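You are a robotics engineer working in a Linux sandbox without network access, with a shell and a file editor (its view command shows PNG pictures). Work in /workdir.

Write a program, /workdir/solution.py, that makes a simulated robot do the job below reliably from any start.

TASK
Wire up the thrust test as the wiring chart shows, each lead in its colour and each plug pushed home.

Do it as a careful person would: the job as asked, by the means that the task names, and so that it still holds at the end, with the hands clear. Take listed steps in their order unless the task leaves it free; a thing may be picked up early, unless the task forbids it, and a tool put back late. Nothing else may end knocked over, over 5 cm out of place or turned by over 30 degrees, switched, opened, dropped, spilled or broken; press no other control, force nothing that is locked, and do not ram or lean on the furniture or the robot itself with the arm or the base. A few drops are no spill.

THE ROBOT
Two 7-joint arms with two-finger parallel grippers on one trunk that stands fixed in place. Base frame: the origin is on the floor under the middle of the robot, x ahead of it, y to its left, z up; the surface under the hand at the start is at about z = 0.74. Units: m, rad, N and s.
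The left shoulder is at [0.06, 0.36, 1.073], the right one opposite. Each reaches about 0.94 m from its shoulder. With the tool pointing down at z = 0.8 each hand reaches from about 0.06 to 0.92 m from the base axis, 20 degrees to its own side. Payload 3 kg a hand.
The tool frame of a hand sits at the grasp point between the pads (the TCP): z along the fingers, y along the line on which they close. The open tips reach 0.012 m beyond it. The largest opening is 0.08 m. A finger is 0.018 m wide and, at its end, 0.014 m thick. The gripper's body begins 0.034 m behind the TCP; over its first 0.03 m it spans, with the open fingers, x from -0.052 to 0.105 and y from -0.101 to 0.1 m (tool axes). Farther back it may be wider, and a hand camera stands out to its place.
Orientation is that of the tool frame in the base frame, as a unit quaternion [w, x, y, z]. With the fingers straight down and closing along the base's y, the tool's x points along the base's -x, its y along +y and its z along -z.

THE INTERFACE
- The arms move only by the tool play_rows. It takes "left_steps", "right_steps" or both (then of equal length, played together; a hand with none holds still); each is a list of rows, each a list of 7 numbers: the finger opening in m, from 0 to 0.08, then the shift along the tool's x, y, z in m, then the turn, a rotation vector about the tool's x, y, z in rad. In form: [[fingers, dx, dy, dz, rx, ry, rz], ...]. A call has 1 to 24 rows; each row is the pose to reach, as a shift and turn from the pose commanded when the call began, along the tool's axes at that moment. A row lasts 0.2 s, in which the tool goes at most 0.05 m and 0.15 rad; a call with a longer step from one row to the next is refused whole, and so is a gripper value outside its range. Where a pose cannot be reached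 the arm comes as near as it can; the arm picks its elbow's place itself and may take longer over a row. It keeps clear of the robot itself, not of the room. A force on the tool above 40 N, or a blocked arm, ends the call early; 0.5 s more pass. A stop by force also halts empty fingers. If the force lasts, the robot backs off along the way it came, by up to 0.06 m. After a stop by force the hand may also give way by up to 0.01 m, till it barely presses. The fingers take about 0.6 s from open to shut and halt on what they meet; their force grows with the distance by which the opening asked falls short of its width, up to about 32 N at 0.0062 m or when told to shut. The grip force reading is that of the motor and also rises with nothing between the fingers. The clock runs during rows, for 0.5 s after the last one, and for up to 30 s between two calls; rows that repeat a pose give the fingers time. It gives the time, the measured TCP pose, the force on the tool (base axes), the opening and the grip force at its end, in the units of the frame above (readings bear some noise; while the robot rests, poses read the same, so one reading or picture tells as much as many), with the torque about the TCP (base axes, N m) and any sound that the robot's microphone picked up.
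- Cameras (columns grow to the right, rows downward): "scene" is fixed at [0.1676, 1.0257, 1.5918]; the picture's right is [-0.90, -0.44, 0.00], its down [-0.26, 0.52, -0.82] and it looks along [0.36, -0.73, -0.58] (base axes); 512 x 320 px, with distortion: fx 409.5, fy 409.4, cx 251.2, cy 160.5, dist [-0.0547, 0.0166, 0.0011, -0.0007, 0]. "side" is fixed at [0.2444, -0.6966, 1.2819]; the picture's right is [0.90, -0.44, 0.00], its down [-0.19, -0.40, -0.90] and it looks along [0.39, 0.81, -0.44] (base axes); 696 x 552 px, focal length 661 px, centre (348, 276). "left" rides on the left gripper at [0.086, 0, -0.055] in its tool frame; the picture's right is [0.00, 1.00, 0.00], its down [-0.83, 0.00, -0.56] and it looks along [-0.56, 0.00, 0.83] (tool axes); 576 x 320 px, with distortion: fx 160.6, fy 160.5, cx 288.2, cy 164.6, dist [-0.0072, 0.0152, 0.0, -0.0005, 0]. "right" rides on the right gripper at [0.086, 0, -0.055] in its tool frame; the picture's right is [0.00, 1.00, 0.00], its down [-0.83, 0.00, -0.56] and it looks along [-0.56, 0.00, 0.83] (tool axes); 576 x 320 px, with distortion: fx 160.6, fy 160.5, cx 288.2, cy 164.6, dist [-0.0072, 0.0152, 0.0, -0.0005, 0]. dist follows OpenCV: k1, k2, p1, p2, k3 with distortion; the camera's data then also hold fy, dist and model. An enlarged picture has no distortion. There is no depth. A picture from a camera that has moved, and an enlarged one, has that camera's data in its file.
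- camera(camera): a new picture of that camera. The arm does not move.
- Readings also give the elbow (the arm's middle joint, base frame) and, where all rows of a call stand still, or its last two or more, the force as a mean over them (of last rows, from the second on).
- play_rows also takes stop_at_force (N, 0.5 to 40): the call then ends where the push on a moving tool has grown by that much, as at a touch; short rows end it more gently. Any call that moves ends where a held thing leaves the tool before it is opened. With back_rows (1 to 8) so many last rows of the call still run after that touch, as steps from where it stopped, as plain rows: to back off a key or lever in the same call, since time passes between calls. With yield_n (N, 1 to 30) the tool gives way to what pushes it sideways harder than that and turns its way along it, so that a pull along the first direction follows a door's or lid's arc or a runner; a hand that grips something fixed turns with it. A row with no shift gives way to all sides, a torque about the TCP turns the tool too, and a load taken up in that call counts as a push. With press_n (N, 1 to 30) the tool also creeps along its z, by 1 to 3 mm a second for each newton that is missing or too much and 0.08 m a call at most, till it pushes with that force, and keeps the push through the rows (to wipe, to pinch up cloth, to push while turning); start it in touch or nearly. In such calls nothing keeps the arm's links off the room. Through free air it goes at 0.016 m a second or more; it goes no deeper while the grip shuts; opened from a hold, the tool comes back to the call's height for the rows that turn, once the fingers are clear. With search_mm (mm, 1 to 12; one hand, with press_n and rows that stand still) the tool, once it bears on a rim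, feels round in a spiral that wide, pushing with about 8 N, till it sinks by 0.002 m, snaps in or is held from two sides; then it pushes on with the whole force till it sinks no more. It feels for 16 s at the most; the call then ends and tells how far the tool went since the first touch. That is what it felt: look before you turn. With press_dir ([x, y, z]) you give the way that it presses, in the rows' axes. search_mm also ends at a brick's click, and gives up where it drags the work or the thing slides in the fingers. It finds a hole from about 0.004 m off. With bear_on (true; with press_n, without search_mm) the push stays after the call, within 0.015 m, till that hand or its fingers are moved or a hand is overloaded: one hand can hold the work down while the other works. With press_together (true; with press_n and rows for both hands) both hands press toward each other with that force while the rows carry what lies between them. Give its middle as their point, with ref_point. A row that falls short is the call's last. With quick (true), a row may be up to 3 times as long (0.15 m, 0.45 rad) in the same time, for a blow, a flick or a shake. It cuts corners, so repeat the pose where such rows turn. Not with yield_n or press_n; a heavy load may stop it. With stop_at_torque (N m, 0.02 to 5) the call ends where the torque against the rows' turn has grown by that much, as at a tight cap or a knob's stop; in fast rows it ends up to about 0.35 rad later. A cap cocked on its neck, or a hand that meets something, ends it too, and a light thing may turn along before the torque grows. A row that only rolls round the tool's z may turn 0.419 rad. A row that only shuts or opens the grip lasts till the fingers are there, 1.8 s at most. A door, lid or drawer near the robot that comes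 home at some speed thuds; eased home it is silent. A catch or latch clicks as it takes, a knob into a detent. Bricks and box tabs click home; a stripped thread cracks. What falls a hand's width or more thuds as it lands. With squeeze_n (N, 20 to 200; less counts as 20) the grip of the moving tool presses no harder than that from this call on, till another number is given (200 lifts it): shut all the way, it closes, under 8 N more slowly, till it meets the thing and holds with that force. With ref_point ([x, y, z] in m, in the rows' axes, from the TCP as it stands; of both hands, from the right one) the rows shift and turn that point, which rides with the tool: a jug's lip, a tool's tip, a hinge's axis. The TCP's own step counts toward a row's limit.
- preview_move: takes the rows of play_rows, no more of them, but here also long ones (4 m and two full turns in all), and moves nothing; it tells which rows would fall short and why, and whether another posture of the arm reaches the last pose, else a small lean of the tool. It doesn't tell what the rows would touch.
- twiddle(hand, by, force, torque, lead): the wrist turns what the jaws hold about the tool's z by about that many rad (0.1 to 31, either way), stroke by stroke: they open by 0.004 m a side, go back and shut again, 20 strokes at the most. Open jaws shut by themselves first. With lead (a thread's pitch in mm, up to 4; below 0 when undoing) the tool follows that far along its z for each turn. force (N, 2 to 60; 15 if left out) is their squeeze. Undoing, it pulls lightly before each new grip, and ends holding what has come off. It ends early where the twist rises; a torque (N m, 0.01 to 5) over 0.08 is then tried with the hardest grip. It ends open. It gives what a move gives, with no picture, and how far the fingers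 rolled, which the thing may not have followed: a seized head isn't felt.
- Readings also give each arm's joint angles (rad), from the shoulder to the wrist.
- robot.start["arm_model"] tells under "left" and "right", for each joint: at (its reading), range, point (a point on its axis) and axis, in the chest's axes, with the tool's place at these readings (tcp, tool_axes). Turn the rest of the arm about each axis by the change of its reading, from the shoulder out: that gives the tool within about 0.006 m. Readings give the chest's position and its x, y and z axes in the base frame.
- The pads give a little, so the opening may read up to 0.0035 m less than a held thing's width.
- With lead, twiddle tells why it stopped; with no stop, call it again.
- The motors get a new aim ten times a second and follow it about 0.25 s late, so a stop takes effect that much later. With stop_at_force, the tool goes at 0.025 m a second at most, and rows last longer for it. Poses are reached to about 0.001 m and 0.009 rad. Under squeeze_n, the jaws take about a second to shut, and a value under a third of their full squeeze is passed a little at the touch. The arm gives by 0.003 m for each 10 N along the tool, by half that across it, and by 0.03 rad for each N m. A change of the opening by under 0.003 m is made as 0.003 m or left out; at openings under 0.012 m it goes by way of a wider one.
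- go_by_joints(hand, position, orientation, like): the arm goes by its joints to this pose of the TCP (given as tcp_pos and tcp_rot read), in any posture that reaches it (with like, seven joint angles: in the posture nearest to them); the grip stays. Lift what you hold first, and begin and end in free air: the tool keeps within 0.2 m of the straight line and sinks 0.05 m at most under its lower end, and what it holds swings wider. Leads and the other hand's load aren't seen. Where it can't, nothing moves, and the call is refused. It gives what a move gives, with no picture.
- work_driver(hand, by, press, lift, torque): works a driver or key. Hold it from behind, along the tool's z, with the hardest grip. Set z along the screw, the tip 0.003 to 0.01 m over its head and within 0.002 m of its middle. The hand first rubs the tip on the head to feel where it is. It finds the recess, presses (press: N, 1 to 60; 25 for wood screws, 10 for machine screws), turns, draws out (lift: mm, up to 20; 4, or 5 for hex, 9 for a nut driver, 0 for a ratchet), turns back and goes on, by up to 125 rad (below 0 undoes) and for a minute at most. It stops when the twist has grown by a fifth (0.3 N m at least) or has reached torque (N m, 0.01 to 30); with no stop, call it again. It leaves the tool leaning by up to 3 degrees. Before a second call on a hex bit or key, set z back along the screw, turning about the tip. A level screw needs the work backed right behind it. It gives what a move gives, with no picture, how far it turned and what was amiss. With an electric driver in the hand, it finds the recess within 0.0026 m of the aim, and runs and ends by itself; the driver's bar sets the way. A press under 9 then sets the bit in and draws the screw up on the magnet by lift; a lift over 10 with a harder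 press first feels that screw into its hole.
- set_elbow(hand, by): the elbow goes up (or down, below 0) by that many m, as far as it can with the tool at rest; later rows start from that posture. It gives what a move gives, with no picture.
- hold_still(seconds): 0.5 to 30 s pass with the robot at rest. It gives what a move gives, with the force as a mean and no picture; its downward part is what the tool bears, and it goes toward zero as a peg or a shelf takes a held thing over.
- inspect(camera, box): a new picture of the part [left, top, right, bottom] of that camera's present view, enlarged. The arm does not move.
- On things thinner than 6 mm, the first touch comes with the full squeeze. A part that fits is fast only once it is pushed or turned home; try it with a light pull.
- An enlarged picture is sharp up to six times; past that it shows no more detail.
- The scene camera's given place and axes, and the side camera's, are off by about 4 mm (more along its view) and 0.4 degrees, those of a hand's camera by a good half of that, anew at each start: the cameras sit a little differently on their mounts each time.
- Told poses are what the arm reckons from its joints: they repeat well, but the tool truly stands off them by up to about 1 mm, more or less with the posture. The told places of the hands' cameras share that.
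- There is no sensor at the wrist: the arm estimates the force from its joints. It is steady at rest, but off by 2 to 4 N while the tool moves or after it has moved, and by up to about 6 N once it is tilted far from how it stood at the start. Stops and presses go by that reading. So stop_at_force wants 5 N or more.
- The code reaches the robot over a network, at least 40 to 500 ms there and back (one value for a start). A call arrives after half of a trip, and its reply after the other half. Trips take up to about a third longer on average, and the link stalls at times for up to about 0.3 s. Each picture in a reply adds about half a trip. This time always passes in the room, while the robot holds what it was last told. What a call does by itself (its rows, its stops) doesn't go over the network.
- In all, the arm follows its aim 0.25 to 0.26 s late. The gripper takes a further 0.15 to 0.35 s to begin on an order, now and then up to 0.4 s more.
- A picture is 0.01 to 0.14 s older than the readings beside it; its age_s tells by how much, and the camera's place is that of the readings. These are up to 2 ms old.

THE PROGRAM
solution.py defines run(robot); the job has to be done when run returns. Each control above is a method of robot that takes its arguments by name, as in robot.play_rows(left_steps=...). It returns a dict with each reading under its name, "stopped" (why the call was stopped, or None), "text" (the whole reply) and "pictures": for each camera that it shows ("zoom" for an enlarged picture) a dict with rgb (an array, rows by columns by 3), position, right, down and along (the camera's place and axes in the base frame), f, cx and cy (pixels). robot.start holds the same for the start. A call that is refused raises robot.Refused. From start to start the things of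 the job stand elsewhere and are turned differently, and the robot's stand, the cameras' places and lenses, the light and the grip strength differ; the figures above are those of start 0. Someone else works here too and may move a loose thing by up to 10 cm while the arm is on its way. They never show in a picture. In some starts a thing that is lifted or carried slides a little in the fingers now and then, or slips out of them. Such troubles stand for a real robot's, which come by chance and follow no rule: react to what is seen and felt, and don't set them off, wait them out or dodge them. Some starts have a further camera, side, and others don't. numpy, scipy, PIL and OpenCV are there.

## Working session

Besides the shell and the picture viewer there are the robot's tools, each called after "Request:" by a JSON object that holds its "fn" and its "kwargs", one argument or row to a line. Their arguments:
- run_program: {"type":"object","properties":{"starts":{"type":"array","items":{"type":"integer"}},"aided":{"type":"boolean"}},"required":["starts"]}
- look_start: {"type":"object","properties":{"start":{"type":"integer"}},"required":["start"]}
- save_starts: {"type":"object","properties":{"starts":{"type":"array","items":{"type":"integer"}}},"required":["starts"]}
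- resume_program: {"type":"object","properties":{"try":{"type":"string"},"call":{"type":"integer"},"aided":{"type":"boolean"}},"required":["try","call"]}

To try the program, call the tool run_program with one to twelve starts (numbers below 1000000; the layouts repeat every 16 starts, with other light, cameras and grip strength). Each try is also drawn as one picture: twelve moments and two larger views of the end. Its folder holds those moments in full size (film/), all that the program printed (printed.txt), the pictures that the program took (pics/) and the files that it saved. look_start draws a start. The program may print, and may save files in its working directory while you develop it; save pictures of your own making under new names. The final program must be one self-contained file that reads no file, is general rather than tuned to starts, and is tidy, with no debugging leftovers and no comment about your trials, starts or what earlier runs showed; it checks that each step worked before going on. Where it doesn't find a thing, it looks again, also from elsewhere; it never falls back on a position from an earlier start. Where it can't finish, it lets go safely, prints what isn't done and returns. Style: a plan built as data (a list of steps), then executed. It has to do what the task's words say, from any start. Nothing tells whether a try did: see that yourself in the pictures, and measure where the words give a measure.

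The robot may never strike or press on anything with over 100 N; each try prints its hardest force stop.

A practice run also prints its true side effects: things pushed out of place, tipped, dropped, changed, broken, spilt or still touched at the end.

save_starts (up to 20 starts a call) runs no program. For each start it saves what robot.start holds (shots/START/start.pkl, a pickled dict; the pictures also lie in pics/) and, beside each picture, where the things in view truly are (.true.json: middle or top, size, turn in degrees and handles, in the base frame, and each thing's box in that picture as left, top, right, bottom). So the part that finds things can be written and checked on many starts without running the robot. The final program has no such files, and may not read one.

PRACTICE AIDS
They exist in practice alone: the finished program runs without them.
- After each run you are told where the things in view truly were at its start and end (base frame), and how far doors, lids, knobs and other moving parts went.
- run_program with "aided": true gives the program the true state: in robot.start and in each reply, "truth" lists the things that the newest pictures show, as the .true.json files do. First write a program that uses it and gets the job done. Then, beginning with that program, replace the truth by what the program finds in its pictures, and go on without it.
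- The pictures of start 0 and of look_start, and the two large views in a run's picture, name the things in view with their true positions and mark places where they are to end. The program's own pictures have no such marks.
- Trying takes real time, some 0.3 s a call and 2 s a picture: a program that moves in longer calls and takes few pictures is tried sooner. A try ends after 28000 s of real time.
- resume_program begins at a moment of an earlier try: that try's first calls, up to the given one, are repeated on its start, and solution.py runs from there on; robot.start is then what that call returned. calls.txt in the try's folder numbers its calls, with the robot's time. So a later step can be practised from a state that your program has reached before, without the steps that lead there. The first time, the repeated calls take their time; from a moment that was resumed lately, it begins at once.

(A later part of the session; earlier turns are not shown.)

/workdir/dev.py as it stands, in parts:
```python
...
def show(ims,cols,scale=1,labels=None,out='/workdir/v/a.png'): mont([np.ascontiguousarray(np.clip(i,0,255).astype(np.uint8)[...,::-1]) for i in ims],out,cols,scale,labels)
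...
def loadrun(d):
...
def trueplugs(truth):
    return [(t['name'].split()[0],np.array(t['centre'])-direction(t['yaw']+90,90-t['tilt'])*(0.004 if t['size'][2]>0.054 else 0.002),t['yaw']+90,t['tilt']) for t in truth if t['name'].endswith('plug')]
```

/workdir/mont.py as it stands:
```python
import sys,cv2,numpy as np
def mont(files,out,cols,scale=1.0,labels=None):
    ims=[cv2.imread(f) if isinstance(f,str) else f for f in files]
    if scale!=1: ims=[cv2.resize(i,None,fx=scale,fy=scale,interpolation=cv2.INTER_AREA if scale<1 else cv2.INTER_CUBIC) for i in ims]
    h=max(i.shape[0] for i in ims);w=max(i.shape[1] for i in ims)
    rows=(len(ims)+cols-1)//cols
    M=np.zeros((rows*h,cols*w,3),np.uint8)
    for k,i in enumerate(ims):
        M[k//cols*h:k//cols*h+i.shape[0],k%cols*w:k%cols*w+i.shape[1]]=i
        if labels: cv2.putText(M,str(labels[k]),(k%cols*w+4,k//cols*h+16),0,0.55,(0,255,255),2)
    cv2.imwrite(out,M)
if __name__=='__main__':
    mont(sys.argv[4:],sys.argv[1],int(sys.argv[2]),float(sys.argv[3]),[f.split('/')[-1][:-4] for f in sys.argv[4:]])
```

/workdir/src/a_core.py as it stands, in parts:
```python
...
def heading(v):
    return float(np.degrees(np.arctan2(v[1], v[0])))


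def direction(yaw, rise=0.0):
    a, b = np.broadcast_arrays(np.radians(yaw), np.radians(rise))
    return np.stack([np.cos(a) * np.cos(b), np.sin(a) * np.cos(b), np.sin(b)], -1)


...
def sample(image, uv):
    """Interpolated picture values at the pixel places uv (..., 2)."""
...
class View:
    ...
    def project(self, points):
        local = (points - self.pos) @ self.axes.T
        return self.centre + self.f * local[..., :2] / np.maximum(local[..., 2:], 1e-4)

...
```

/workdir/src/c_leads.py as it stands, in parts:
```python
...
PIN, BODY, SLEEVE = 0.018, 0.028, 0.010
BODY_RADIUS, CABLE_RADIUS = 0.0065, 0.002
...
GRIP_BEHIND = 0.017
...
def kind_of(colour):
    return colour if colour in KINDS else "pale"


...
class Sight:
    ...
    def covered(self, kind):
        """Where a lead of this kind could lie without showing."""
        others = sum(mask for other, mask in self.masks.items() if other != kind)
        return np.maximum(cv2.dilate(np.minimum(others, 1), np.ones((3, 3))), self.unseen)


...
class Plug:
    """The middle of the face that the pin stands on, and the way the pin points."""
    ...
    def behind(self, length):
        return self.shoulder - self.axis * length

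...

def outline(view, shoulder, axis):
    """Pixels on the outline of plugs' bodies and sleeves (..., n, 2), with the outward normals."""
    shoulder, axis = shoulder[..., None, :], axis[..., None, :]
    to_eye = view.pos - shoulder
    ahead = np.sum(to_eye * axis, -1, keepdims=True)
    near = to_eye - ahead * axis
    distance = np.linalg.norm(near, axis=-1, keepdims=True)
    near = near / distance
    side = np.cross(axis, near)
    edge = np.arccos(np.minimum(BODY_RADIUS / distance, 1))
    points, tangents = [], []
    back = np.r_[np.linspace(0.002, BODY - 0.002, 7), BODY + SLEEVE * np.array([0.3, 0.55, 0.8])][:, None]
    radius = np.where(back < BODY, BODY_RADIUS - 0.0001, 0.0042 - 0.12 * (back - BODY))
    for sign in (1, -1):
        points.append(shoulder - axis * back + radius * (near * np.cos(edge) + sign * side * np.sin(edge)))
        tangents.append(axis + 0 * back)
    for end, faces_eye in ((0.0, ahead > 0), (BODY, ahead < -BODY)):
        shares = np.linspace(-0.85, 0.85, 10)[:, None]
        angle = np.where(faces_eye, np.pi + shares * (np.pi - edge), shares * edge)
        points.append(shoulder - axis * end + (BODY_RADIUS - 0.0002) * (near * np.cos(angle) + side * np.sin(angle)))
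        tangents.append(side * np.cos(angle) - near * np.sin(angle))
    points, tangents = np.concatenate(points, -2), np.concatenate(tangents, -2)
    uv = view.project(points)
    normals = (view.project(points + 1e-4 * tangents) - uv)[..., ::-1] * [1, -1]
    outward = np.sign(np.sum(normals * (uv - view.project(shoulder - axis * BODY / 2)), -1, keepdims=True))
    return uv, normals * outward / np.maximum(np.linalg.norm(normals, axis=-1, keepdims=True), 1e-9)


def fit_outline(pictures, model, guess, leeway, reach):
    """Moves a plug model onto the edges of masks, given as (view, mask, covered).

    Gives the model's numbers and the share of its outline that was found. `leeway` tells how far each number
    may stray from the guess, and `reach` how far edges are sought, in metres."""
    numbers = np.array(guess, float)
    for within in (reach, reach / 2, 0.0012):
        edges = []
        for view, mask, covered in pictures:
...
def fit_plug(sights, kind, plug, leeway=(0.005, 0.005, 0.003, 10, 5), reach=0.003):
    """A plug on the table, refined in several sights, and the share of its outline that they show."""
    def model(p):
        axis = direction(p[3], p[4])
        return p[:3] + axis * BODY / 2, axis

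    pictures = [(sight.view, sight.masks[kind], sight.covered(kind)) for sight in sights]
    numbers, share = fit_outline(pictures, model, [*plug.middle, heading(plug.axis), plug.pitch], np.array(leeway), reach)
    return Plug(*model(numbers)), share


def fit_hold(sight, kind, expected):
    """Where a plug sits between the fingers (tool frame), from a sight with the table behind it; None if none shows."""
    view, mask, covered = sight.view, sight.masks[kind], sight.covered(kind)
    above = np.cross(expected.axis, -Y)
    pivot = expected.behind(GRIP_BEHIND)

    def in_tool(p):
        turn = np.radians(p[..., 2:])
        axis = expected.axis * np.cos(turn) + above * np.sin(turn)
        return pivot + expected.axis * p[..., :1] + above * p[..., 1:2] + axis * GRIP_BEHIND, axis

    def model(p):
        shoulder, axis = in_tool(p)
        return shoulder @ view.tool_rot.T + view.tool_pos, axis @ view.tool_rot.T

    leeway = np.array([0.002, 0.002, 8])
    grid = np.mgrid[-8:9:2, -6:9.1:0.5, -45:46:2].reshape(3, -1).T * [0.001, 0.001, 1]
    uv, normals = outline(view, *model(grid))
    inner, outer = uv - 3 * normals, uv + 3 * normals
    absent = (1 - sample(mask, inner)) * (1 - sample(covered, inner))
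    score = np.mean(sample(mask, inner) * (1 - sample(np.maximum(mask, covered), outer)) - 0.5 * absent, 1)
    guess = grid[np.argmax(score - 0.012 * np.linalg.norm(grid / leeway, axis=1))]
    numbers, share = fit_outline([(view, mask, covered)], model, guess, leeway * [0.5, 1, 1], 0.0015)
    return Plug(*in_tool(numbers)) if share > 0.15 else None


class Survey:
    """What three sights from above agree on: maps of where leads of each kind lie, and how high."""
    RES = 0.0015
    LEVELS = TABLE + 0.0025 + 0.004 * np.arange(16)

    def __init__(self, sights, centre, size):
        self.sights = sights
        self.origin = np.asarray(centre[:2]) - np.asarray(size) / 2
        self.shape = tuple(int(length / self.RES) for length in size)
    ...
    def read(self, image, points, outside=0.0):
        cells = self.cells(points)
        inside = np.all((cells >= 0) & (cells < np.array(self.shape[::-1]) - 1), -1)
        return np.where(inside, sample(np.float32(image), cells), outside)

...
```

```bash
cd /workdir; head -120 runs/010_start3/notes.txt | cut -c1-130
```

```text
[224 321s] grey -> 13: gap 0.143 off 0.040 yaw -10 z 0.747 clutter 166.5
[224 321s]    rearrange
[257 370s] grey -> 13: gap 0.171 off -0.049 yaw -49 z 0.750 clutter 42.75
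[257 370s]    rearrange
[257 370s] Trying again: the grey lead cannot be taken anywhere.
[293 416s] grey -> 13: gap 0.293 off -0.007 yaw 173 z 0.750 clutter 105.75
[293 416s]    rearrange
[293 416s] Trying again: the grey lead cannot be taken anywhere.
[329 461s] grey -> 13: gap 0.292 off -0.007 yaw 173 z 0.748 clutter 103.5
[329 461s]    rearrange
[329 461s] Trying again: the grey lead cannot be taken anywhere.
[396 546s] Trying again: no loose plug of the grey lead was found.
[433 598s] grey -> 13: gap 0.293 off -0.006 yaw 172 z 0.750 clutter 110.25
[433 598s]    rearrange
[433 598s] Trying again: the grey lead cannot be taken anywhere.
[475 646s] grey -> 13: gap 0.293 off -0.006 yaw 171 z 0.749 clutter 108.0
[475 646s]    rearrange
[475 646s] Trying again: the grey lead cannot be taken anywhere.
[505 683s] grey -> 13: gap 0.298 off 0.011 yaw 130 z 0.747 clutter 128.25
[505 683s]    rearrange
[509 697s] Trying again: the fingers closed to 11.5 mm at the grey lead.
[536 735s] grey -> 13: gap 0.171 off -0.050 yaw -50 z 0.750 clutter 33.75
[536 735s]    rearrange
[585 796s] grey -> 13: gap 0.278 off -0.068 yaw -178 z 0.746 clutter 0.0
[590 807s] Trying again: the grey plug is no longer where it was seen.
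[658 890s] Trying again: no loose plug of the grey lead was found.
[689 930s] grey -> 11: gap 0.207 off -0.166 yaw -150 z 0.748 clutter 18.0
[689 930s]    rearrange
[694 937s] Trying again: the grey plug is no longer where it was seen.
[695 939s] wire ['grey']: the grey lead is not plugged in
[701 944s] white -> 7: gap 0.150 off -0.081 yaw -4 z 0.747 clutter 0.0
[712 963s]    lean 32.4 hold [-13.4   0.   13.3] fingers 4.2
[716 970s]    touch 16.5 [2. 1. 2.] 
[717 980s]    search 12.9 [-0.  2.  1.] 
[718 981s] Trying again: the white plug did not click into controller SIG.
[729 996s] white -> 7: gap 0.090 off -0.001 yaw -3 z 0.748 clutter 0.0
[739 1011s]    lean 42.8 hold [-6.7  0.  27.6] fingers 6.5
[739 1011s] Trying again: the white plug sits askew in the fingers.
[750 1025s] white -> 7: gap 0.089 off -0.001 yaw -4 z 0.748 clutter 0.0
[760 1039s]    lean 35.2 hold [-10.9   0.   18.6] fingers 5.1
[764 1046s]    touch 17.0 [0. 1. 2.] 
[765 1063s]    search 15.7 [-7.  0.  5.] 
[766 1064s] Trying again: the white plug did not click into controller SIG.
[777 1079s] white -> 7: gap 0.086 off -0.000 yaw -5 z 0.748 clutter 0.0
[787 1094s]    lean 31.3 hold [-17.6   0.   15.6] fingers 9.1
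[791 1102s]    touch 8.5 [2. 0. 0.] 
[792 1104s]    press 22 7.4 [-23.   5.   4.] 
[793 1107s]    press 30 5.2 [-27.   6.   6.] 
[794 1108s]    shove -8.9 [-22.   7.   5.] snap
[803 1120s] white -> 12: gap 0.157 off 0.132 yaw -60 z 0.748 clutter 0.0
[814 1140s]    lean 39.9 hold [-17.    0.   29.1] fingers 17.3
[814 1140s] Trying again: the white plug sits askew in the fingers.
[825 1154s] white -> 12: gap 0.154 off 0.131 yaw -62 z 0.748 clutter 0.0
[835 1169s]    lean 39.3 hold [-11.9   0.   21.6] fingers 8.9
[835 1169s] Trying again: the white plug sits askew in the fingers.
[846 1184s] white -> 12: gap 0.153 off 0.131 yaw -63 z 0.748 clutter 0.0
[856 1200s]    lean 31.7 hold [-15.4   0.   15.9] fingers 8.7
[860 1214s]    touch 10.1 [-0. -2. -4.] 
[861 1217s]    press 22 6.5 [-23.  -2.  -0.] 
[862 1219s]    press 30 4.4 [-29.  -2.   2.] 
[863 1220s]    shove -8.9 [-27.  -2.   1.] snap
[872 1233s] yellow -> 8: gap 0.166 off 0.060 yaw -11 z 0.745 clutter 0.0
[882 1247s]    lean 43.4 hold [-7.   0.  23.5] fingers 4.7
[882 1247s] Trying again: the yellow plug sits askew in the fingers.
[893 1262s] yellow -> 8: gap 0.166 off 0.060 yaw -11 z 0.745 clutter 0.0
[903 1277s]    lean 42.2 hold [ 0.1  0.  23.1] fingers -1.4
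[903 1277s] Trying again: the yellow plug sits askew in the fingers.
[914 1292s] yellow -> 8: gap 0.165 off 0.059 yaw -11 z 0.745 clutter 0.0
[924 1305s]    lean 41.2 hold [-11.6   0.   23.9] fingers 8.8
[924 1305s] Trying again: the yellow plug sits askew in the fingers.
[935 1320s] yellow -> 8: gap 0.165 off 0.059 yaw -11 z 0.745 clutter 0.0
[945 1333s]    lean 42.6 hold [-15.6   0.   28.8] fingers 14.8
[945 1333s] Trying again: the yellow plug sits askew in the fingers.
[956 1348s] yellow -> 8: gap 0.165 off 0.059 yaw -11 z 0.745 clutter 0.0
[966 1363s]    lean 42.7 hold [-12.6   0.   26.4] fingers 10.9
[966 1363s] Trying again: the yellow plug sits askew in the fingers.
[977 1378s] yellow -> 8: gap 0.164 off 0.059 yaw -10 z 0.745 clutter 0.0
[987 1392s]    lean 31.4 hold [-22.3   0.   20.2] fingers 15.7
[991 1399s]    touch 9.3 [ 1. -2. -2.] 
[992 1402s]    press 22 4.9 [-20.  -7.  -7.] 
[993 1404s]    press 30 -10.7 [-22.  -3.  -8.] 
[994 1405s]    shove -15.9 [-1. -2. -0.] 
[995 1407s] Trying again: the yellow plug did not click into stand U.
[1006 1424s] yellow -> 8: gap 0.110 off 0.018 yaw 102 z 0.765 clutter 207.0
[1006 1424s] yellow -> 4: gap 0.135 off -0.074 yaw 61 z 0.745 clutter 0.0
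[1017 1443s]    lean 31.8 hold [-19.    0.   17.5] fingers 11.4
[1021 1451s]    touch 14.2 [0. 1. 1.] 
[1022 1468s]    search 9.4 [-6.  1. -2.] 
[1023 1471s]    press 22 -4.9 [-10.   1.  -2.] 
[1024 1473s]    press 30 -11.5 [-30.   3.   0.] 
[1025 1474s]    shove -11.6 [-6.  1.  4.] 
[1026 1476s] Trying again: the yellow plug did not click into controller U.
[1037 1491s] yellow -> 4: gap 0.108 off -0.002 yaw -100 z 0.761 clutter 63.0
[1037 1491s] yellow -> 8: gap 0.067 off 0.014 yaw 23 z 0.747 clutter 123.75
[1037 1491s]    rearrange
[1037 1491s] Trying again: the yellow lead cannot be taken anywhere.
[1043 1498s] yellow -> 8: gap 0.067 off 0.014 yaw 24 z 0.747 clutter 76.5
[1043 1498s]    rearrange
[1059 1529s] yellow -> 8: gap 0.184 off -0.003 yaw -1 z 0.745 clutter 0.0
[1066 1539s] Trying again: the hand met something on its way down to the yellow lead.
[1073 1546s] yellow -> 8: gap 0.189 off 0.007 yaw 19 z 0.745 clutter 0.0
[1083 1561s]    lean 32.9 hold [-16.7   0.   17.6] fingers 9.6
[1087 1569s]    touch 15.2 [-0. -2. -1.] 
[1088 1572s]    search 9.3 [-2. -2. -3.] 
[1089 1575s]    press 22 9.0 [-21.  -7.   2.] 
[1090 1577s]    press 30 4.7 [-29.  -7.   4.] 
[1091 1578s]    shove -9.8 [-21.  -6.   2.] 
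[1092 1580s] Trying again: the yellow plug did not click into stand U.
[1103 1595s] yellow -> 8: gap 0.105 off -0.006 yaw -52 z 0.750 clutter 27.0
[1103 1595s] yellow -> 4: gap 0.115 off -0.105 yaw -148 z 0.746 clutter 0.0
[1103 1595s]    rearrange
[1113 1618s] wire ['yellow']: the yellow lead is not plugged in
[1119 1625s] blue -> 6: gap 0.165 off -0.231 yaw 42 z 0.745 clutter 0.0
[1130 1644s]    lean 31.4 hold [-15.8   0.   14.9] fingers 7.2
[1134 1652s]    touch 13.5 [ 2.  0. -0.] 
[1135 1660s]    search 12.4 [1. 1. 1.] 
[1136 1661s] Trying again: the blue plug did not click into controller W.
[1147 1677s] blue -> 6: gap 0.090 off 0.001 yaw -2 z 0.747 clutter 0.0
[1157 1692s]    lean 44.9 hold [-3.2  0.  22.5] fingers 0.8
[1157 1692s] Trying again: the blue plug sits askew in the fingers.
```

```bash
cd /workdir; cat > t8.py <<'E'
from dev import *
ims=[];labs=[]
d=sys.argv[1];a,b,st=map(int,sys.argv[2:5])
log,calls,B,sight=loadrun(d)
L=[l for l in log if 'look_at_hold' in l['stack']]
for l in L[a:b:st]:
    _,c,sh,ax=l['tag'];s=sight(l);k=kind_of(c);exp=Plug(sh,ax);h=fit_hold(s,k,exp);v=s.view
    im=v.rgb.copy();m=np.stack([s.masks[k],s.covered(k)*0.5,s.unseen*0.5],-1)*255
    for p,col in((exp,(0,255,255)),(h,(255,0,255))):
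        if p is None: continue
        uv,n=outline(v,v.tool_rot@p.shoulder+v.tool_pos,v.tool_rot@p.axis)
        for q in uv:
            for i in(im,m): cv2.circle(i,tuple(int(round(x)) for x in q),1,col,-1)
    ims+=[im[::-1,::-1][:,138:-138],m[::-1,::-1][:,138:-138]];labs+=[c+str(l['n']),'' if h is None else '%.0f'%np.degrees(np.arctan2(h.axis[2],-h.axis[0]))]
show(ims,6,1,labs)
E
python3 t8.py runs/010_start3 0 48 4
```

```text
(no output)
```

View /workdir/v/a.png

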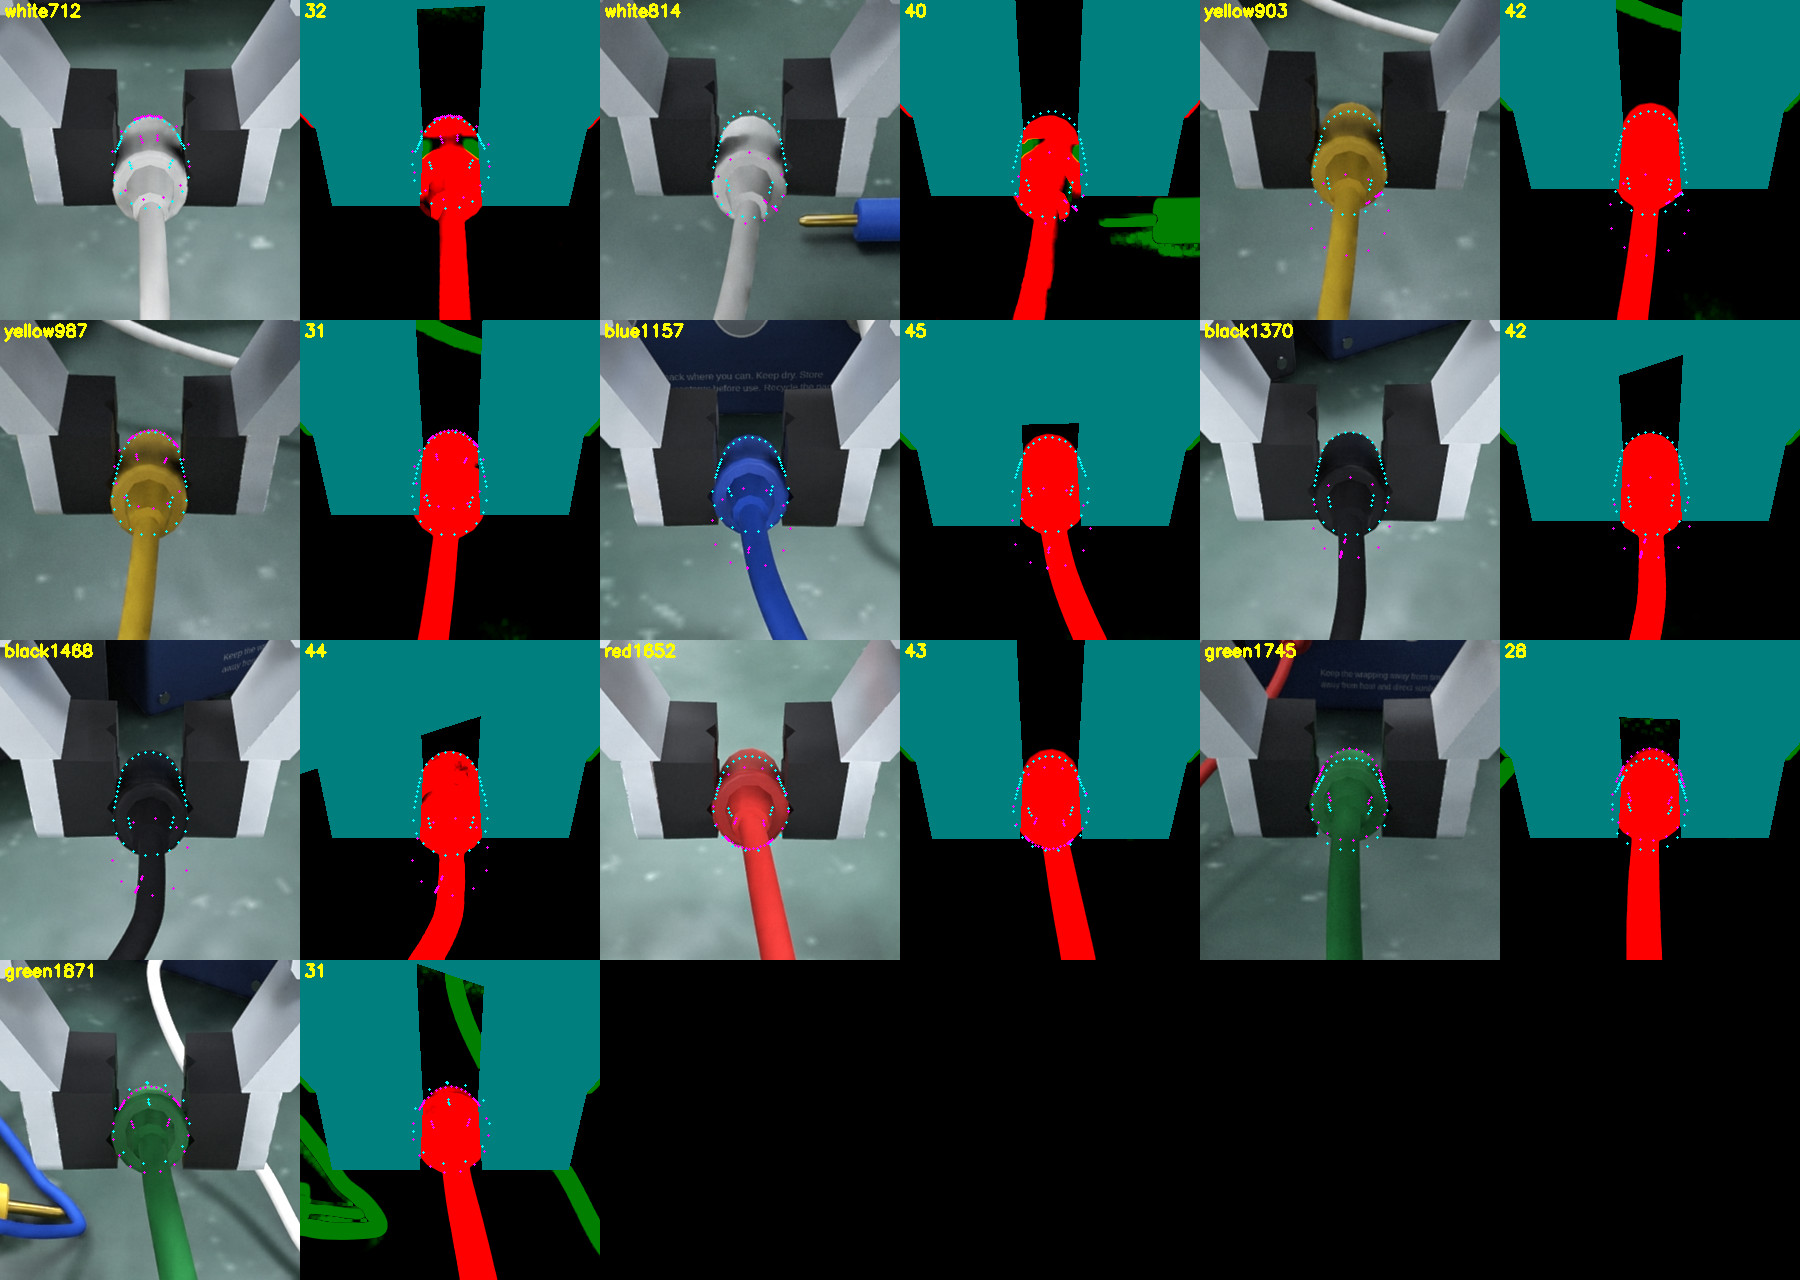

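```bash
cd /workdir; python3 - <<'E'
s=open('src/c_leads.py').read()
s=s.replace("def fit_outline(pictures, model, guess, leeway, reach):","""def end_outline(view, shoulder, axis):
    \"\"\"The same for the rounded top and bottom of plugs' bodies that are seen from nearly straight behind.\"\"\"
    angles = np.linspace(0, 2 * np.pi, 48, endpoint=False)[:, None]
    rim = (BODY_RADIUS - 0.0002) * (view.axes[0] * np.cos(angles) + np.cross(axis, view.axes[0])[..., None, :] * np.sin(angles))
    uv = view.project(np.concatenate([(shoulder - axis * back)[..., None, :] + rim for back in (0, BODY)], -2))
    normals = direction(np.r_[np.arange(30, 151, 7.5), np.arange(210, 331, 7.5)])[:, :2]
    return np.take_along_axis(uv, np.argmax(uv @ normals.T, -2)[..., None], -2), normals


def fit_outline(pictures, outline, model, guess, leeway, reach):""")
s=s.replace("def outline(view, shoulder, axis):","def side_outline(view, shoulder, axis):")
s=s.replace("fit_outline(pictures, model, [*plug.middle, heading(plug.axis), plug.pitch], np.array(leeway), reach)","fit_outline(pictures, side_outline, model, guess, np.array(leeway), reach)").replace("    pictures = [(sight.view, sight.masks[kind], sight.covered(kind)) for sight in sights]\n","    pictures = [(sight.view, sight.masks[kind], sight.covered(kind)) for sight in sights]\n    guess = [*plug.middle, heading(plug.axis), plug.pitch]\n")
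a=s.index("def fit_hold(");b=s.index("class Survey")
s=s[:a]+'''def fit_hold(sight, kind, expected):
    """Where a plug sits between the fingers (tool frame), from a sight with the table behind it; None if none shows."""
    view, mask, covered = sight.view, sight.masks[kind], sight.covered(kind)
    above, pivot = np.cross(expected.axis, -Y), expected.behind(GRIP_BEHIND)

    def in_tool(p):
        turn = np.radians(p[..., 1:])
        axis = expected.axis * np.cos(turn) + above * np.sin(turn)
        return pivot + above * p[..., :1] + axis * GRIP_BEHIND, axis

    def model(p):
        shoulder, axis = in_tool(p)
        return shoulder @ view.tool_rot.T + view.tool_pos, axis @ view.tool_rot.T

    leeway = np.array([0.002, 6])
    grid = np.mgrid[-6:9.1:0.4, -45:46:1.5].reshape(2, -1).T * [0.001, 1]
    uv, normals = end_outline(view, *model(grid))
    inner, outer = sample(mask, uv - 3 * normals), sample(np.maximum(mask, covered), uv + 3 * normals)
    score = np.mean(inner * (1 - outer) - 0.5 * (1 - inner) * (1 - sample(covered, uv - 3 * normals)), 1)
    guess = grid[np.argmax(score - 0.025 * np.linalg.norm(grid / leeway, axis=1))]
    numbers, share = fit_outline([(view, mask, covered)], end_outline, model, guess, leeway, 0.0012)
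    return Plug(*in_tool(numbers)) if share > 0.25 else None


'''+s[b:]
open('src/c_leads.py','w').write(s)
E
sed -i 's/uv,n=outline/uv,n=end_outline/' t8.py
cat > t9.py <<'E'
from dev import *
for d in sys.argv[1:]:
  log,calls,B,sight=loadrun(d);out=[]
  for l in [l for l in log if 'look_at_hold' in l['stack']]:
    _,c,sh,ax=l['tag'];s=sight(l);k=kind_of(c);exp=Plug(sh,ax);h=fit_hold(s,k,exp);v=s.view
    if h is None: out.append('%s%d None'%(c[:3],l['n']));continue
    above=np.cross(ax,-Y);m=v.tool_rot@h.middle+v.tool_pos;a=v.tool_rot@h.axis
    T=[t for t in trueplugs(l['truth']) if np.linalg.norm(t[1]-m)<0.015]
    out.append('%s%d h%.1f p%.0f'%(c[:3],l['n'],1e3*(h.middle-exp.middle)@above,np.degrees(h.axis@above))+(' T%.0f'%(abs(np.degrees(np.arcsin(a[2])))-abs(90-T[0][3])) if T else ''))
  print(' | '.join(out))
E
python3 t9.py runs/010_start3
cat > t10.py <<'E'
from dev import *
d=sys.argv[1];log,calls,B,sight=loadrun(d)
L=[l for l in log if 'survey' in l['stack']][1::3]
a,b=int(sys.argv[2]),int(sys.argv[3]);L=[l for l in L if a<=l['n']<=b][::int(sys.argv[4]) if len(sys.argv)>4 else 1][:16]
show([l['pic']['rgb'][::-1,::-1] for l in L],4 if len(L)>9 else 3,0.8 if len(L)>9 else 1,['%d %s'%(l['n'],[s for s in l['stack'] if s in('pull_back','plug_in','find_leads')][:1]) for l in L])
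E
python3 t10.py runs/010_start3 60 260
```

```text
whi712 h1.1 p-6 T2 | whi739 h0.2 p-1 T1 | whi760 h0.5 p-2 T0 | whi787 h-0.8 p-2 T1 | whi814 h0.8 p0 T1 | whi835 h0.4 p-2 T-1 | whi856 h0.4 p-2 T-1 | yel882 h0.8 p-2 T0 | yel903 h-1.3 p-1 T0 | yel924 h-0.9 p-2 T0 | yel945 h0.2 p-2 T0 | yel966 h-0.1 p-2 T-0 | yel987 h0.2 p-2 T0 | yel1017 h-0.4 p0 T1 | yel1083 h1.4 p-2 T-0 | blu1130 h-0.6 p-3 | blu1157 h-0.1 p-2 | blu1178 h0.1 p-2 | bla1319 h0.4 p-3 T1 | bla1349 h-0.1 p-0 T2 | bla1370 h0.3 p-0 T2 | bla1391 h-0.4 p1 T2 | bla1420 h-1.3 p1 T2 | bla1441 h-0.6 p0 T2 | bla1468 h-0.0 p-1 T1 | bla1489 h-0.7 p-0 T2 | bla1516 h-0.2 p-2 T1 | red1627 h-2.6 p4 T-3 | red1652 h-0.9 p-1 T0 | red1673 h0.5 p1 T1 | gre1699 h0.4 p-3 T-1 | gre1722 h0.2 p-3 T-1 | gre1745 h-1.6 p-0 T-1 | gre1808 h1.3 p-3 T0 | gre1829 h0.8 p-1 T0 | gre1850 h1.7 p-3 T1 | gre1871 h1.1 p-2 T0
```

View /workdir/v/a.png

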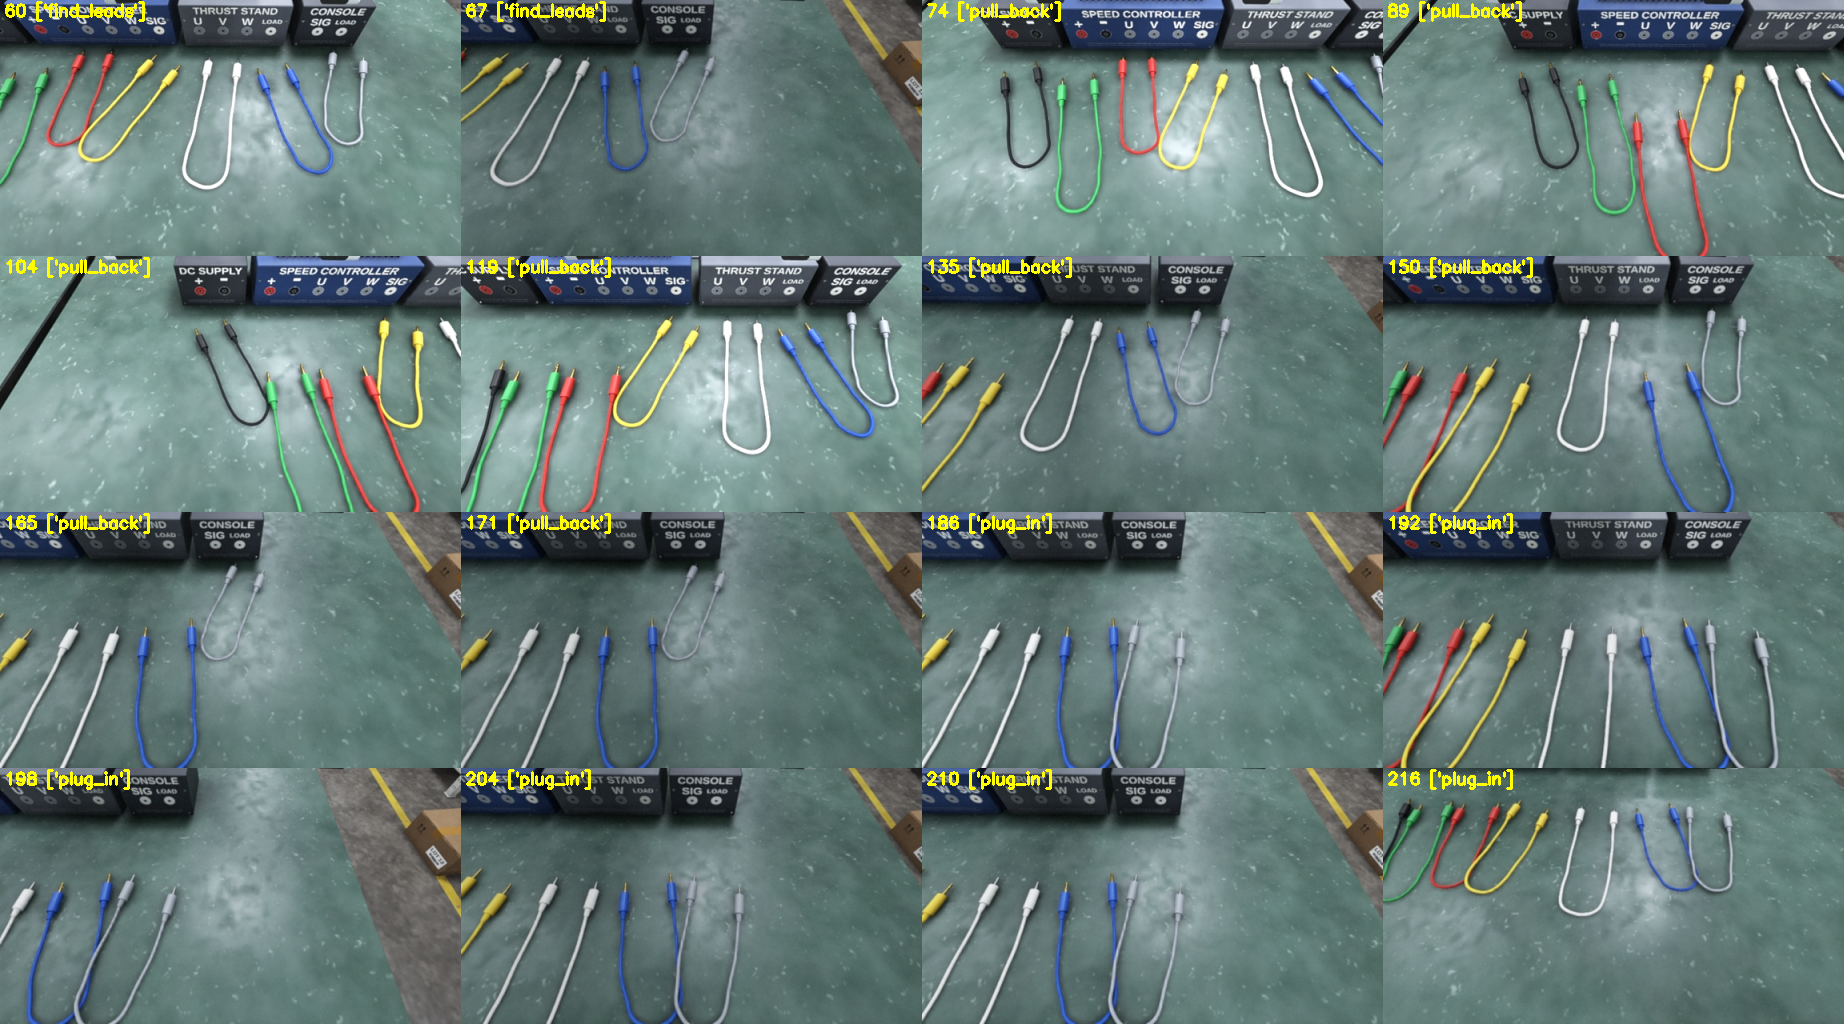

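```bash
cd /workdir && ls && wc -l src/*.py && cat build.sh && ls runs
```

```text
__pycache__
ba.py
ba2.py
base.py
build.sh
dev.py
devrun.py
exp1.py
exp2.py
exp3.py
fing.py
geo.py
last.sh
mont.py
pics
runs
shots
solution.py
spy.py
src
start0
t1.py
t10.py
t2.py
t3.py
t4.py
t5.py
t6.py
t7.py
t8.py
t9.py
v
  237 src/a_core.py
  206 src/b_panel.py
  329 src/c_leads.py
   47 src/d_bench.py
  470 src/e_job.py
 1289 total
cd /workdir; cat src/[a-y]_*.py "$@" > solution.py; python3 -m py_compile solution.py
002_start0
003_start0
004_start0
005_start0
005_start16
006_start0
007_start1
007_start100
007_start105
007_start21
007_start42
007_start63
008_start0
008_start3
009_start21
009_start42
009_start63
010_start3
```

```bash
cd /workdir && cat src/a_core.py
```

```text
"""Wires up the thrust test: reads the chart, then plugs in every lead with the hands' cameras as guide."""
from dataclasses import dataclass

import cv2
import numpy as np
from scipy import ndimage
from scipy.optimize import least_squares, linear_sum_assignment
from scipy.spatial.transform import Rotation

X, Y, Z = np.eye(3)
TABLE = 0.74

# The hand camera in the tool frame: its place, and its right, down and along axes as rows.
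CAMERA_AT = np.array([0.086, 0.0, -0.055])
CAMERA_AXES = Rotation.from_matrix([[0, 1, 0], [-0.8271, 0, -0.5621], [-0.5621, 0, 0.8271]]).as_matrix()
OPEN = 0.08
FREE_HEIGHT = TABLE + 0.19


class Setback(Exception):
    """A step did not work; it may be tried again."""


def unit(v):
    return np.asarray(v, float) / max(np.linalg.norm(v), 1e-12)


def wrap(degrees):
    return (degrees + 180) % 360 - 180


def heading(v):
    return float(np.degrees(np.arctan2(v[1], v[0])))


def direction(yaw, rise=0.0):
    a, b = np.broadcast_arrays(np.radians(yaw), np.radians(rise))
    return np.stack([np.cos(a) * np.cos(b), np.sin(a) * np.cos(b), np.sin(b)], -1)


def attitude(yaw, lean):
    """Tool axes with the fingers leaning `lean` degrees from straight down toward `yaw`, the camera behind."""
    return Rotation.from_euler("ZY", [yaw, -lean], degrees=True).as_matrix() @ np.diag([-1.0, 1.0, -1.0])


def sample(image, uv):
    """Interpolated picture values at the pixel places uv (..., 2)."""
    uv = np.asarray(uv, np.float32)
    flat = uv.reshape(-1, 2)
    padded = np.zeros((-(-len(flat) // 1024) * 1024, 2), np.float32)
    padded[:len(flat)] = flat
    out = cv2.remap(image, padded.reshape(-1, 1024, 2), None, cv2.INTER_LINEAR, borderMode=cv2.BORDER_REPLICATE)
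    return out.reshape(-1, *image.shape[2:])[:len(flat)].reshape(uv.shape[:-1] + image.shape[2:])


class View:
    """An enlarged picture of a hand camera, with the place of the camera and of the tool that carries it."""

    def __init__(self, picture, mount_error):
        self.rgb = np.asarray(picture["rgb"], np.float32)
        self.axes = Rotation.from_matrix([picture["right"], picture["down"], picture["along"]]).as_matrix()
        self.f = picture["f"]
        self.centre = np.array([picture["cx"], picture["cy"]])
        self.size = np.array(self.rgb.shape[1::-1])
        self.tool_rot = self.axes.T @ CAMERA_AXES
        self.tool_pos = np.asarray(picture["position"]) - self.tool_rot @ CAMERA_AT
        self.pos = self.tool_pos + self.tool_rot @ (CAMERA_AT + mount_error)

    def project(self, points):
        local = (points - self.pos) @ self.axes.T
        return self.centre + self.f * local[..., :2] / np.maximum(local[..., 2:], 1e-4)

    def contains(self, uv, margin=1.0):
        return np.all((uv >= margin) & (uv <= self.size - 1 - margin), axis=-1)

    def ray(self, uv):
        xy = (np.asarray(uv) - self.centre) / self.f
        return np.concatenate([xy, np.ones(xy.shape[:-1] + (1,))], -1) @ self.axes

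    def on_plane(self, uv, point, normal):
        ray = self.ray(uv)
        return self.pos + ray * (((point - self.pos) @ normal) / (ray @ normal))[..., None]

    def rectify(self, origin, per_column, per_row, columns, rows):
        """The picture as it lies on a plane, and where on that plane it shows anything."""
        u, v = np.meshgrid(np.arange(columns), np.arange(rows))
        uv = self.project(origin + u[..., None] * per_column + v[..., None] * per_row)
        return sample(self.rgb, uv), self.contains(uv)


class Arm:
    """The joints of one arm: which poses it reaches with its elbow up, and with what angles."""

    def __init__(self, start, side):
        model = start["arm_model"][side]
        self.sign = 1 if side == "left" else -1
        chest, origin = np.array(start["chest axes"]), np.array(start["chest position"])
        self.rest, self.limits = np.array(model["at"]), np.array(model["range"]).T + [[0.06], [-0.06]]
        self.points, self.axes = np.array(model["point"]) @ chest + origin, np.array(model["axis"]) @ chest
        self.tcp, self.rot = np.array(model["tcp"]) @ chest + origin, (np.array(model["tool_axes"]) @ chest).T
        self.limits[0, 3] = 0.55

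    def pose(self, joints):
        """The tool's place and axes, and how they follow each joint."""
        turns = Rotation.from_rotvec(self.axes * (joints - self.rest)[:, None]).as_matrix()
        rot, shift, points, axes = np.eye(3), np.zeros(3), [], []
        for point, axis, turn in zip(self.points, self.axes, turns):
            points.append(rot @ point + shift)
            axes.append(rot @ axis)
            rot = rot @ turn
            shift = points[-1] - rot @ point
        pos = rot @ self.tcp + shift
        return pos, rot @ self.rot, np.hstack([np.cross(axes, pos - points), 0.3 * np.array(axes)]).T

    def yaw(self, rot):
        """The heading of an attitude, counted within the range that this wrist turns through."""
        return wrap(heading(rot[:, 1]) - 90 + 60 * self.sign) - 60 * self.sign

    def solve(self, pos, rot):
        """Joint angles for a pose, or None where it is out of reach."""
        joints = self.rest.copy()
        joints[6] += np.radians(self.yaw(rot) - self.yaw(self.rot)) * self.axes[6, 2]
        for _ in range(40):
            at, axes, follows = self.pose(joints)
            error = np.r_[pos - at, 0.3 * Rotation.from_matrix(rot @ axes.T).as_rotvec()]
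            if np.linalg.norm(error) < 0.0005:
                return joints
            follows = np.delete(follows, 2, 1)
            change = np.linalg.solve(follows.T @ follows + 1e-4 * np.eye(6), follows.T @ error)
            change *= min(1.0, 0.4 / np.abs(change).max())
            joints = np.clip(joints + np.insert(change, 2, -joints[2]), *self.limits)
        return None


class Hand:
    """One arm, moved to poses given in the base frame."""

    def __init__(self, robot, side):
        self.robot, self.side = robot, side
        self.arm = Arm(robot.start, side)
        self.lens = robot.start["pictures"][side]
        self.mount_error, self.white = np.zeros(3), np.zeros(3)
        self.opening = OPEN
        self.read(robot.start)
        self.pos, self.rot = self.told_pos, self.told_rot

    def read(self, reply):
        w, x, y, z = reply[self.side + "_tcp_rot"]
        self.told_rot = Rotation.from_quat([x, y, z, w]).as_matrix()
        self.told_pos = np.array(reply[self.side + "_tcp_pos"])
        self.force = np.array(reply[self.side + "_ft_force"])
        self.width = reply[self.side + "_grip_width"]
        self.stopped = reply["stopped"]
        self.heard = str(reply.get("heard") or "")

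    def rows(self, poses):
        return [[float(v) for v in (self.opening, *self.rot.T @ (pos - self.pos),
                                    *Rotation.from_matrix(self.rot.T @ rot).as_rotvec())] for pos, rot in poses]

    def play(self, poses, **options):
        """Plays the poses as rows. True if the hand got to the last one."""
        heard = ""
        for first in range(0, len(poses), 18):
            part = poses[first:first + 18]
            self.read(self.robot.play_rows(**{self.side + "_steps": self.rows(part)}, **options))
            heard = self.heard = heard + self.heard
            self.pos, self.rot = part[-1]
            off = Rotation.from_matrix(self.rot.T @ self.told_rot).magnitude()
            if self.stopped or np.linalg.norm(self.told_pos - self.pos) > 0.004 or off > 0.03:
                self.pos, self.rot = self.told_pos, self.told_rot
                return False
        return True

    def path(self, waypoints, step):
        """Poses along straight lines through the waypoints (place, attitude or None)."""
        poses, pos, rot = [], self.pos, self.rot
        for to_pos, to_rot in waypoints:
            to_pos, to_rot = np.asarray(to_pos, float), rot if to_rot is None else to_rot
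            yaw, to_yaw = self.arm.yaw(rot), self.arm.yaw(to_rot)
            spin = Rotation.from_euler("z", to_yaw - yaw, degrees=True)
            rest = Rotation.from_matrix((spin.as_matrix() @ rot).T @ to_rot).as_rotvec()
            angle = np.radians(abs(to_yaw - yaw)) + np.linalg.norm(rest)
            count = int(max(1, np.ceil(np.linalg.norm(to_pos - pos) / step), np.ceil(angle / 0.14)))
            for share in np.arange(1, count + 1) / count:
                turn = Rotation.from_euler("z", (to_yaw - yaw) * share, degrees=True).as_matrix()
                poses.append((pos + (to_pos - pos) * share,
                              turn @ rot @ Rotation.from_rotvec(rest * share).as_matrix()))
            pos, rot = to_pos, to_rot
        return poses

    def go(self, *waypoints, step=0.045, **options):
        return self.play(self.path(waypoints, step), **options)

    def shift(self, by, **options):
        return self.go((self.pos + by, None), **options)

    def reaches(self, pos, rot):
        return self.arm.solve(pos, rot) is not None

    def rise(self):
        """Straight up to where nothing on the bench is in the way."""
        if self.pos[2] < FREE_HEIGHT - 0.005:
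            self.shift(Z * (FREE_HEIGHT - self.pos[2]))

    def travel(self, pos, rot):
        """Through the free air to a pose there, arriving with the elbow up."""
        self.rise()
        joints = self.arm.solve(pos, rot)
        if joints is not None:
            x, y, z, w = Rotation.from_matrix(rot).as_quat()
            try:
                self.read(self.robot.go_by_joints(hand=self.side, position=pos.tolist(), orientation=[w, x, y, z],
                                                  like=joints.tolist()))
                self.pos, self.rot = self.told_pos, self.told_rot
                if np.linalg.norm(self.pos - pos) < 0.005:
                    return True
            except self.robot.Refused:
                pass
        return self.go((pos, rot))

    def set_fingers(self, opening):
        self.opening = opening
        self.play([(self.pos, self.rot)] * 5)

    def look(self, point, zoom):
        """An enlarged picture around a point. It also tells where the tool stands."""
        local = CAMERA_AXES @ (self.rot.T @ (np.asarray(point) - self.pos) - CAMERA_AT - self.mount_error)
        size = np.array(self.lens["rgb"].shape[1::-1])
        middle = self.lens["f"] * local[:2] / max(local[2], 1e-3) + [self.lens["cx"], self.lens["cy"]]
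        half = size / zoom / 2
        middle = np.clip(middle, half, size - half)
        box = [int(round(v)) for v in (*(middle - half), *(middle + half))]
        view = View(self.robot.inspect(camera=self.side, box=box)["pictures"]["zoom"], self.mount_error)
        self.pos, self.rot = view.tool_pos, view.tool_rot
        return view
```

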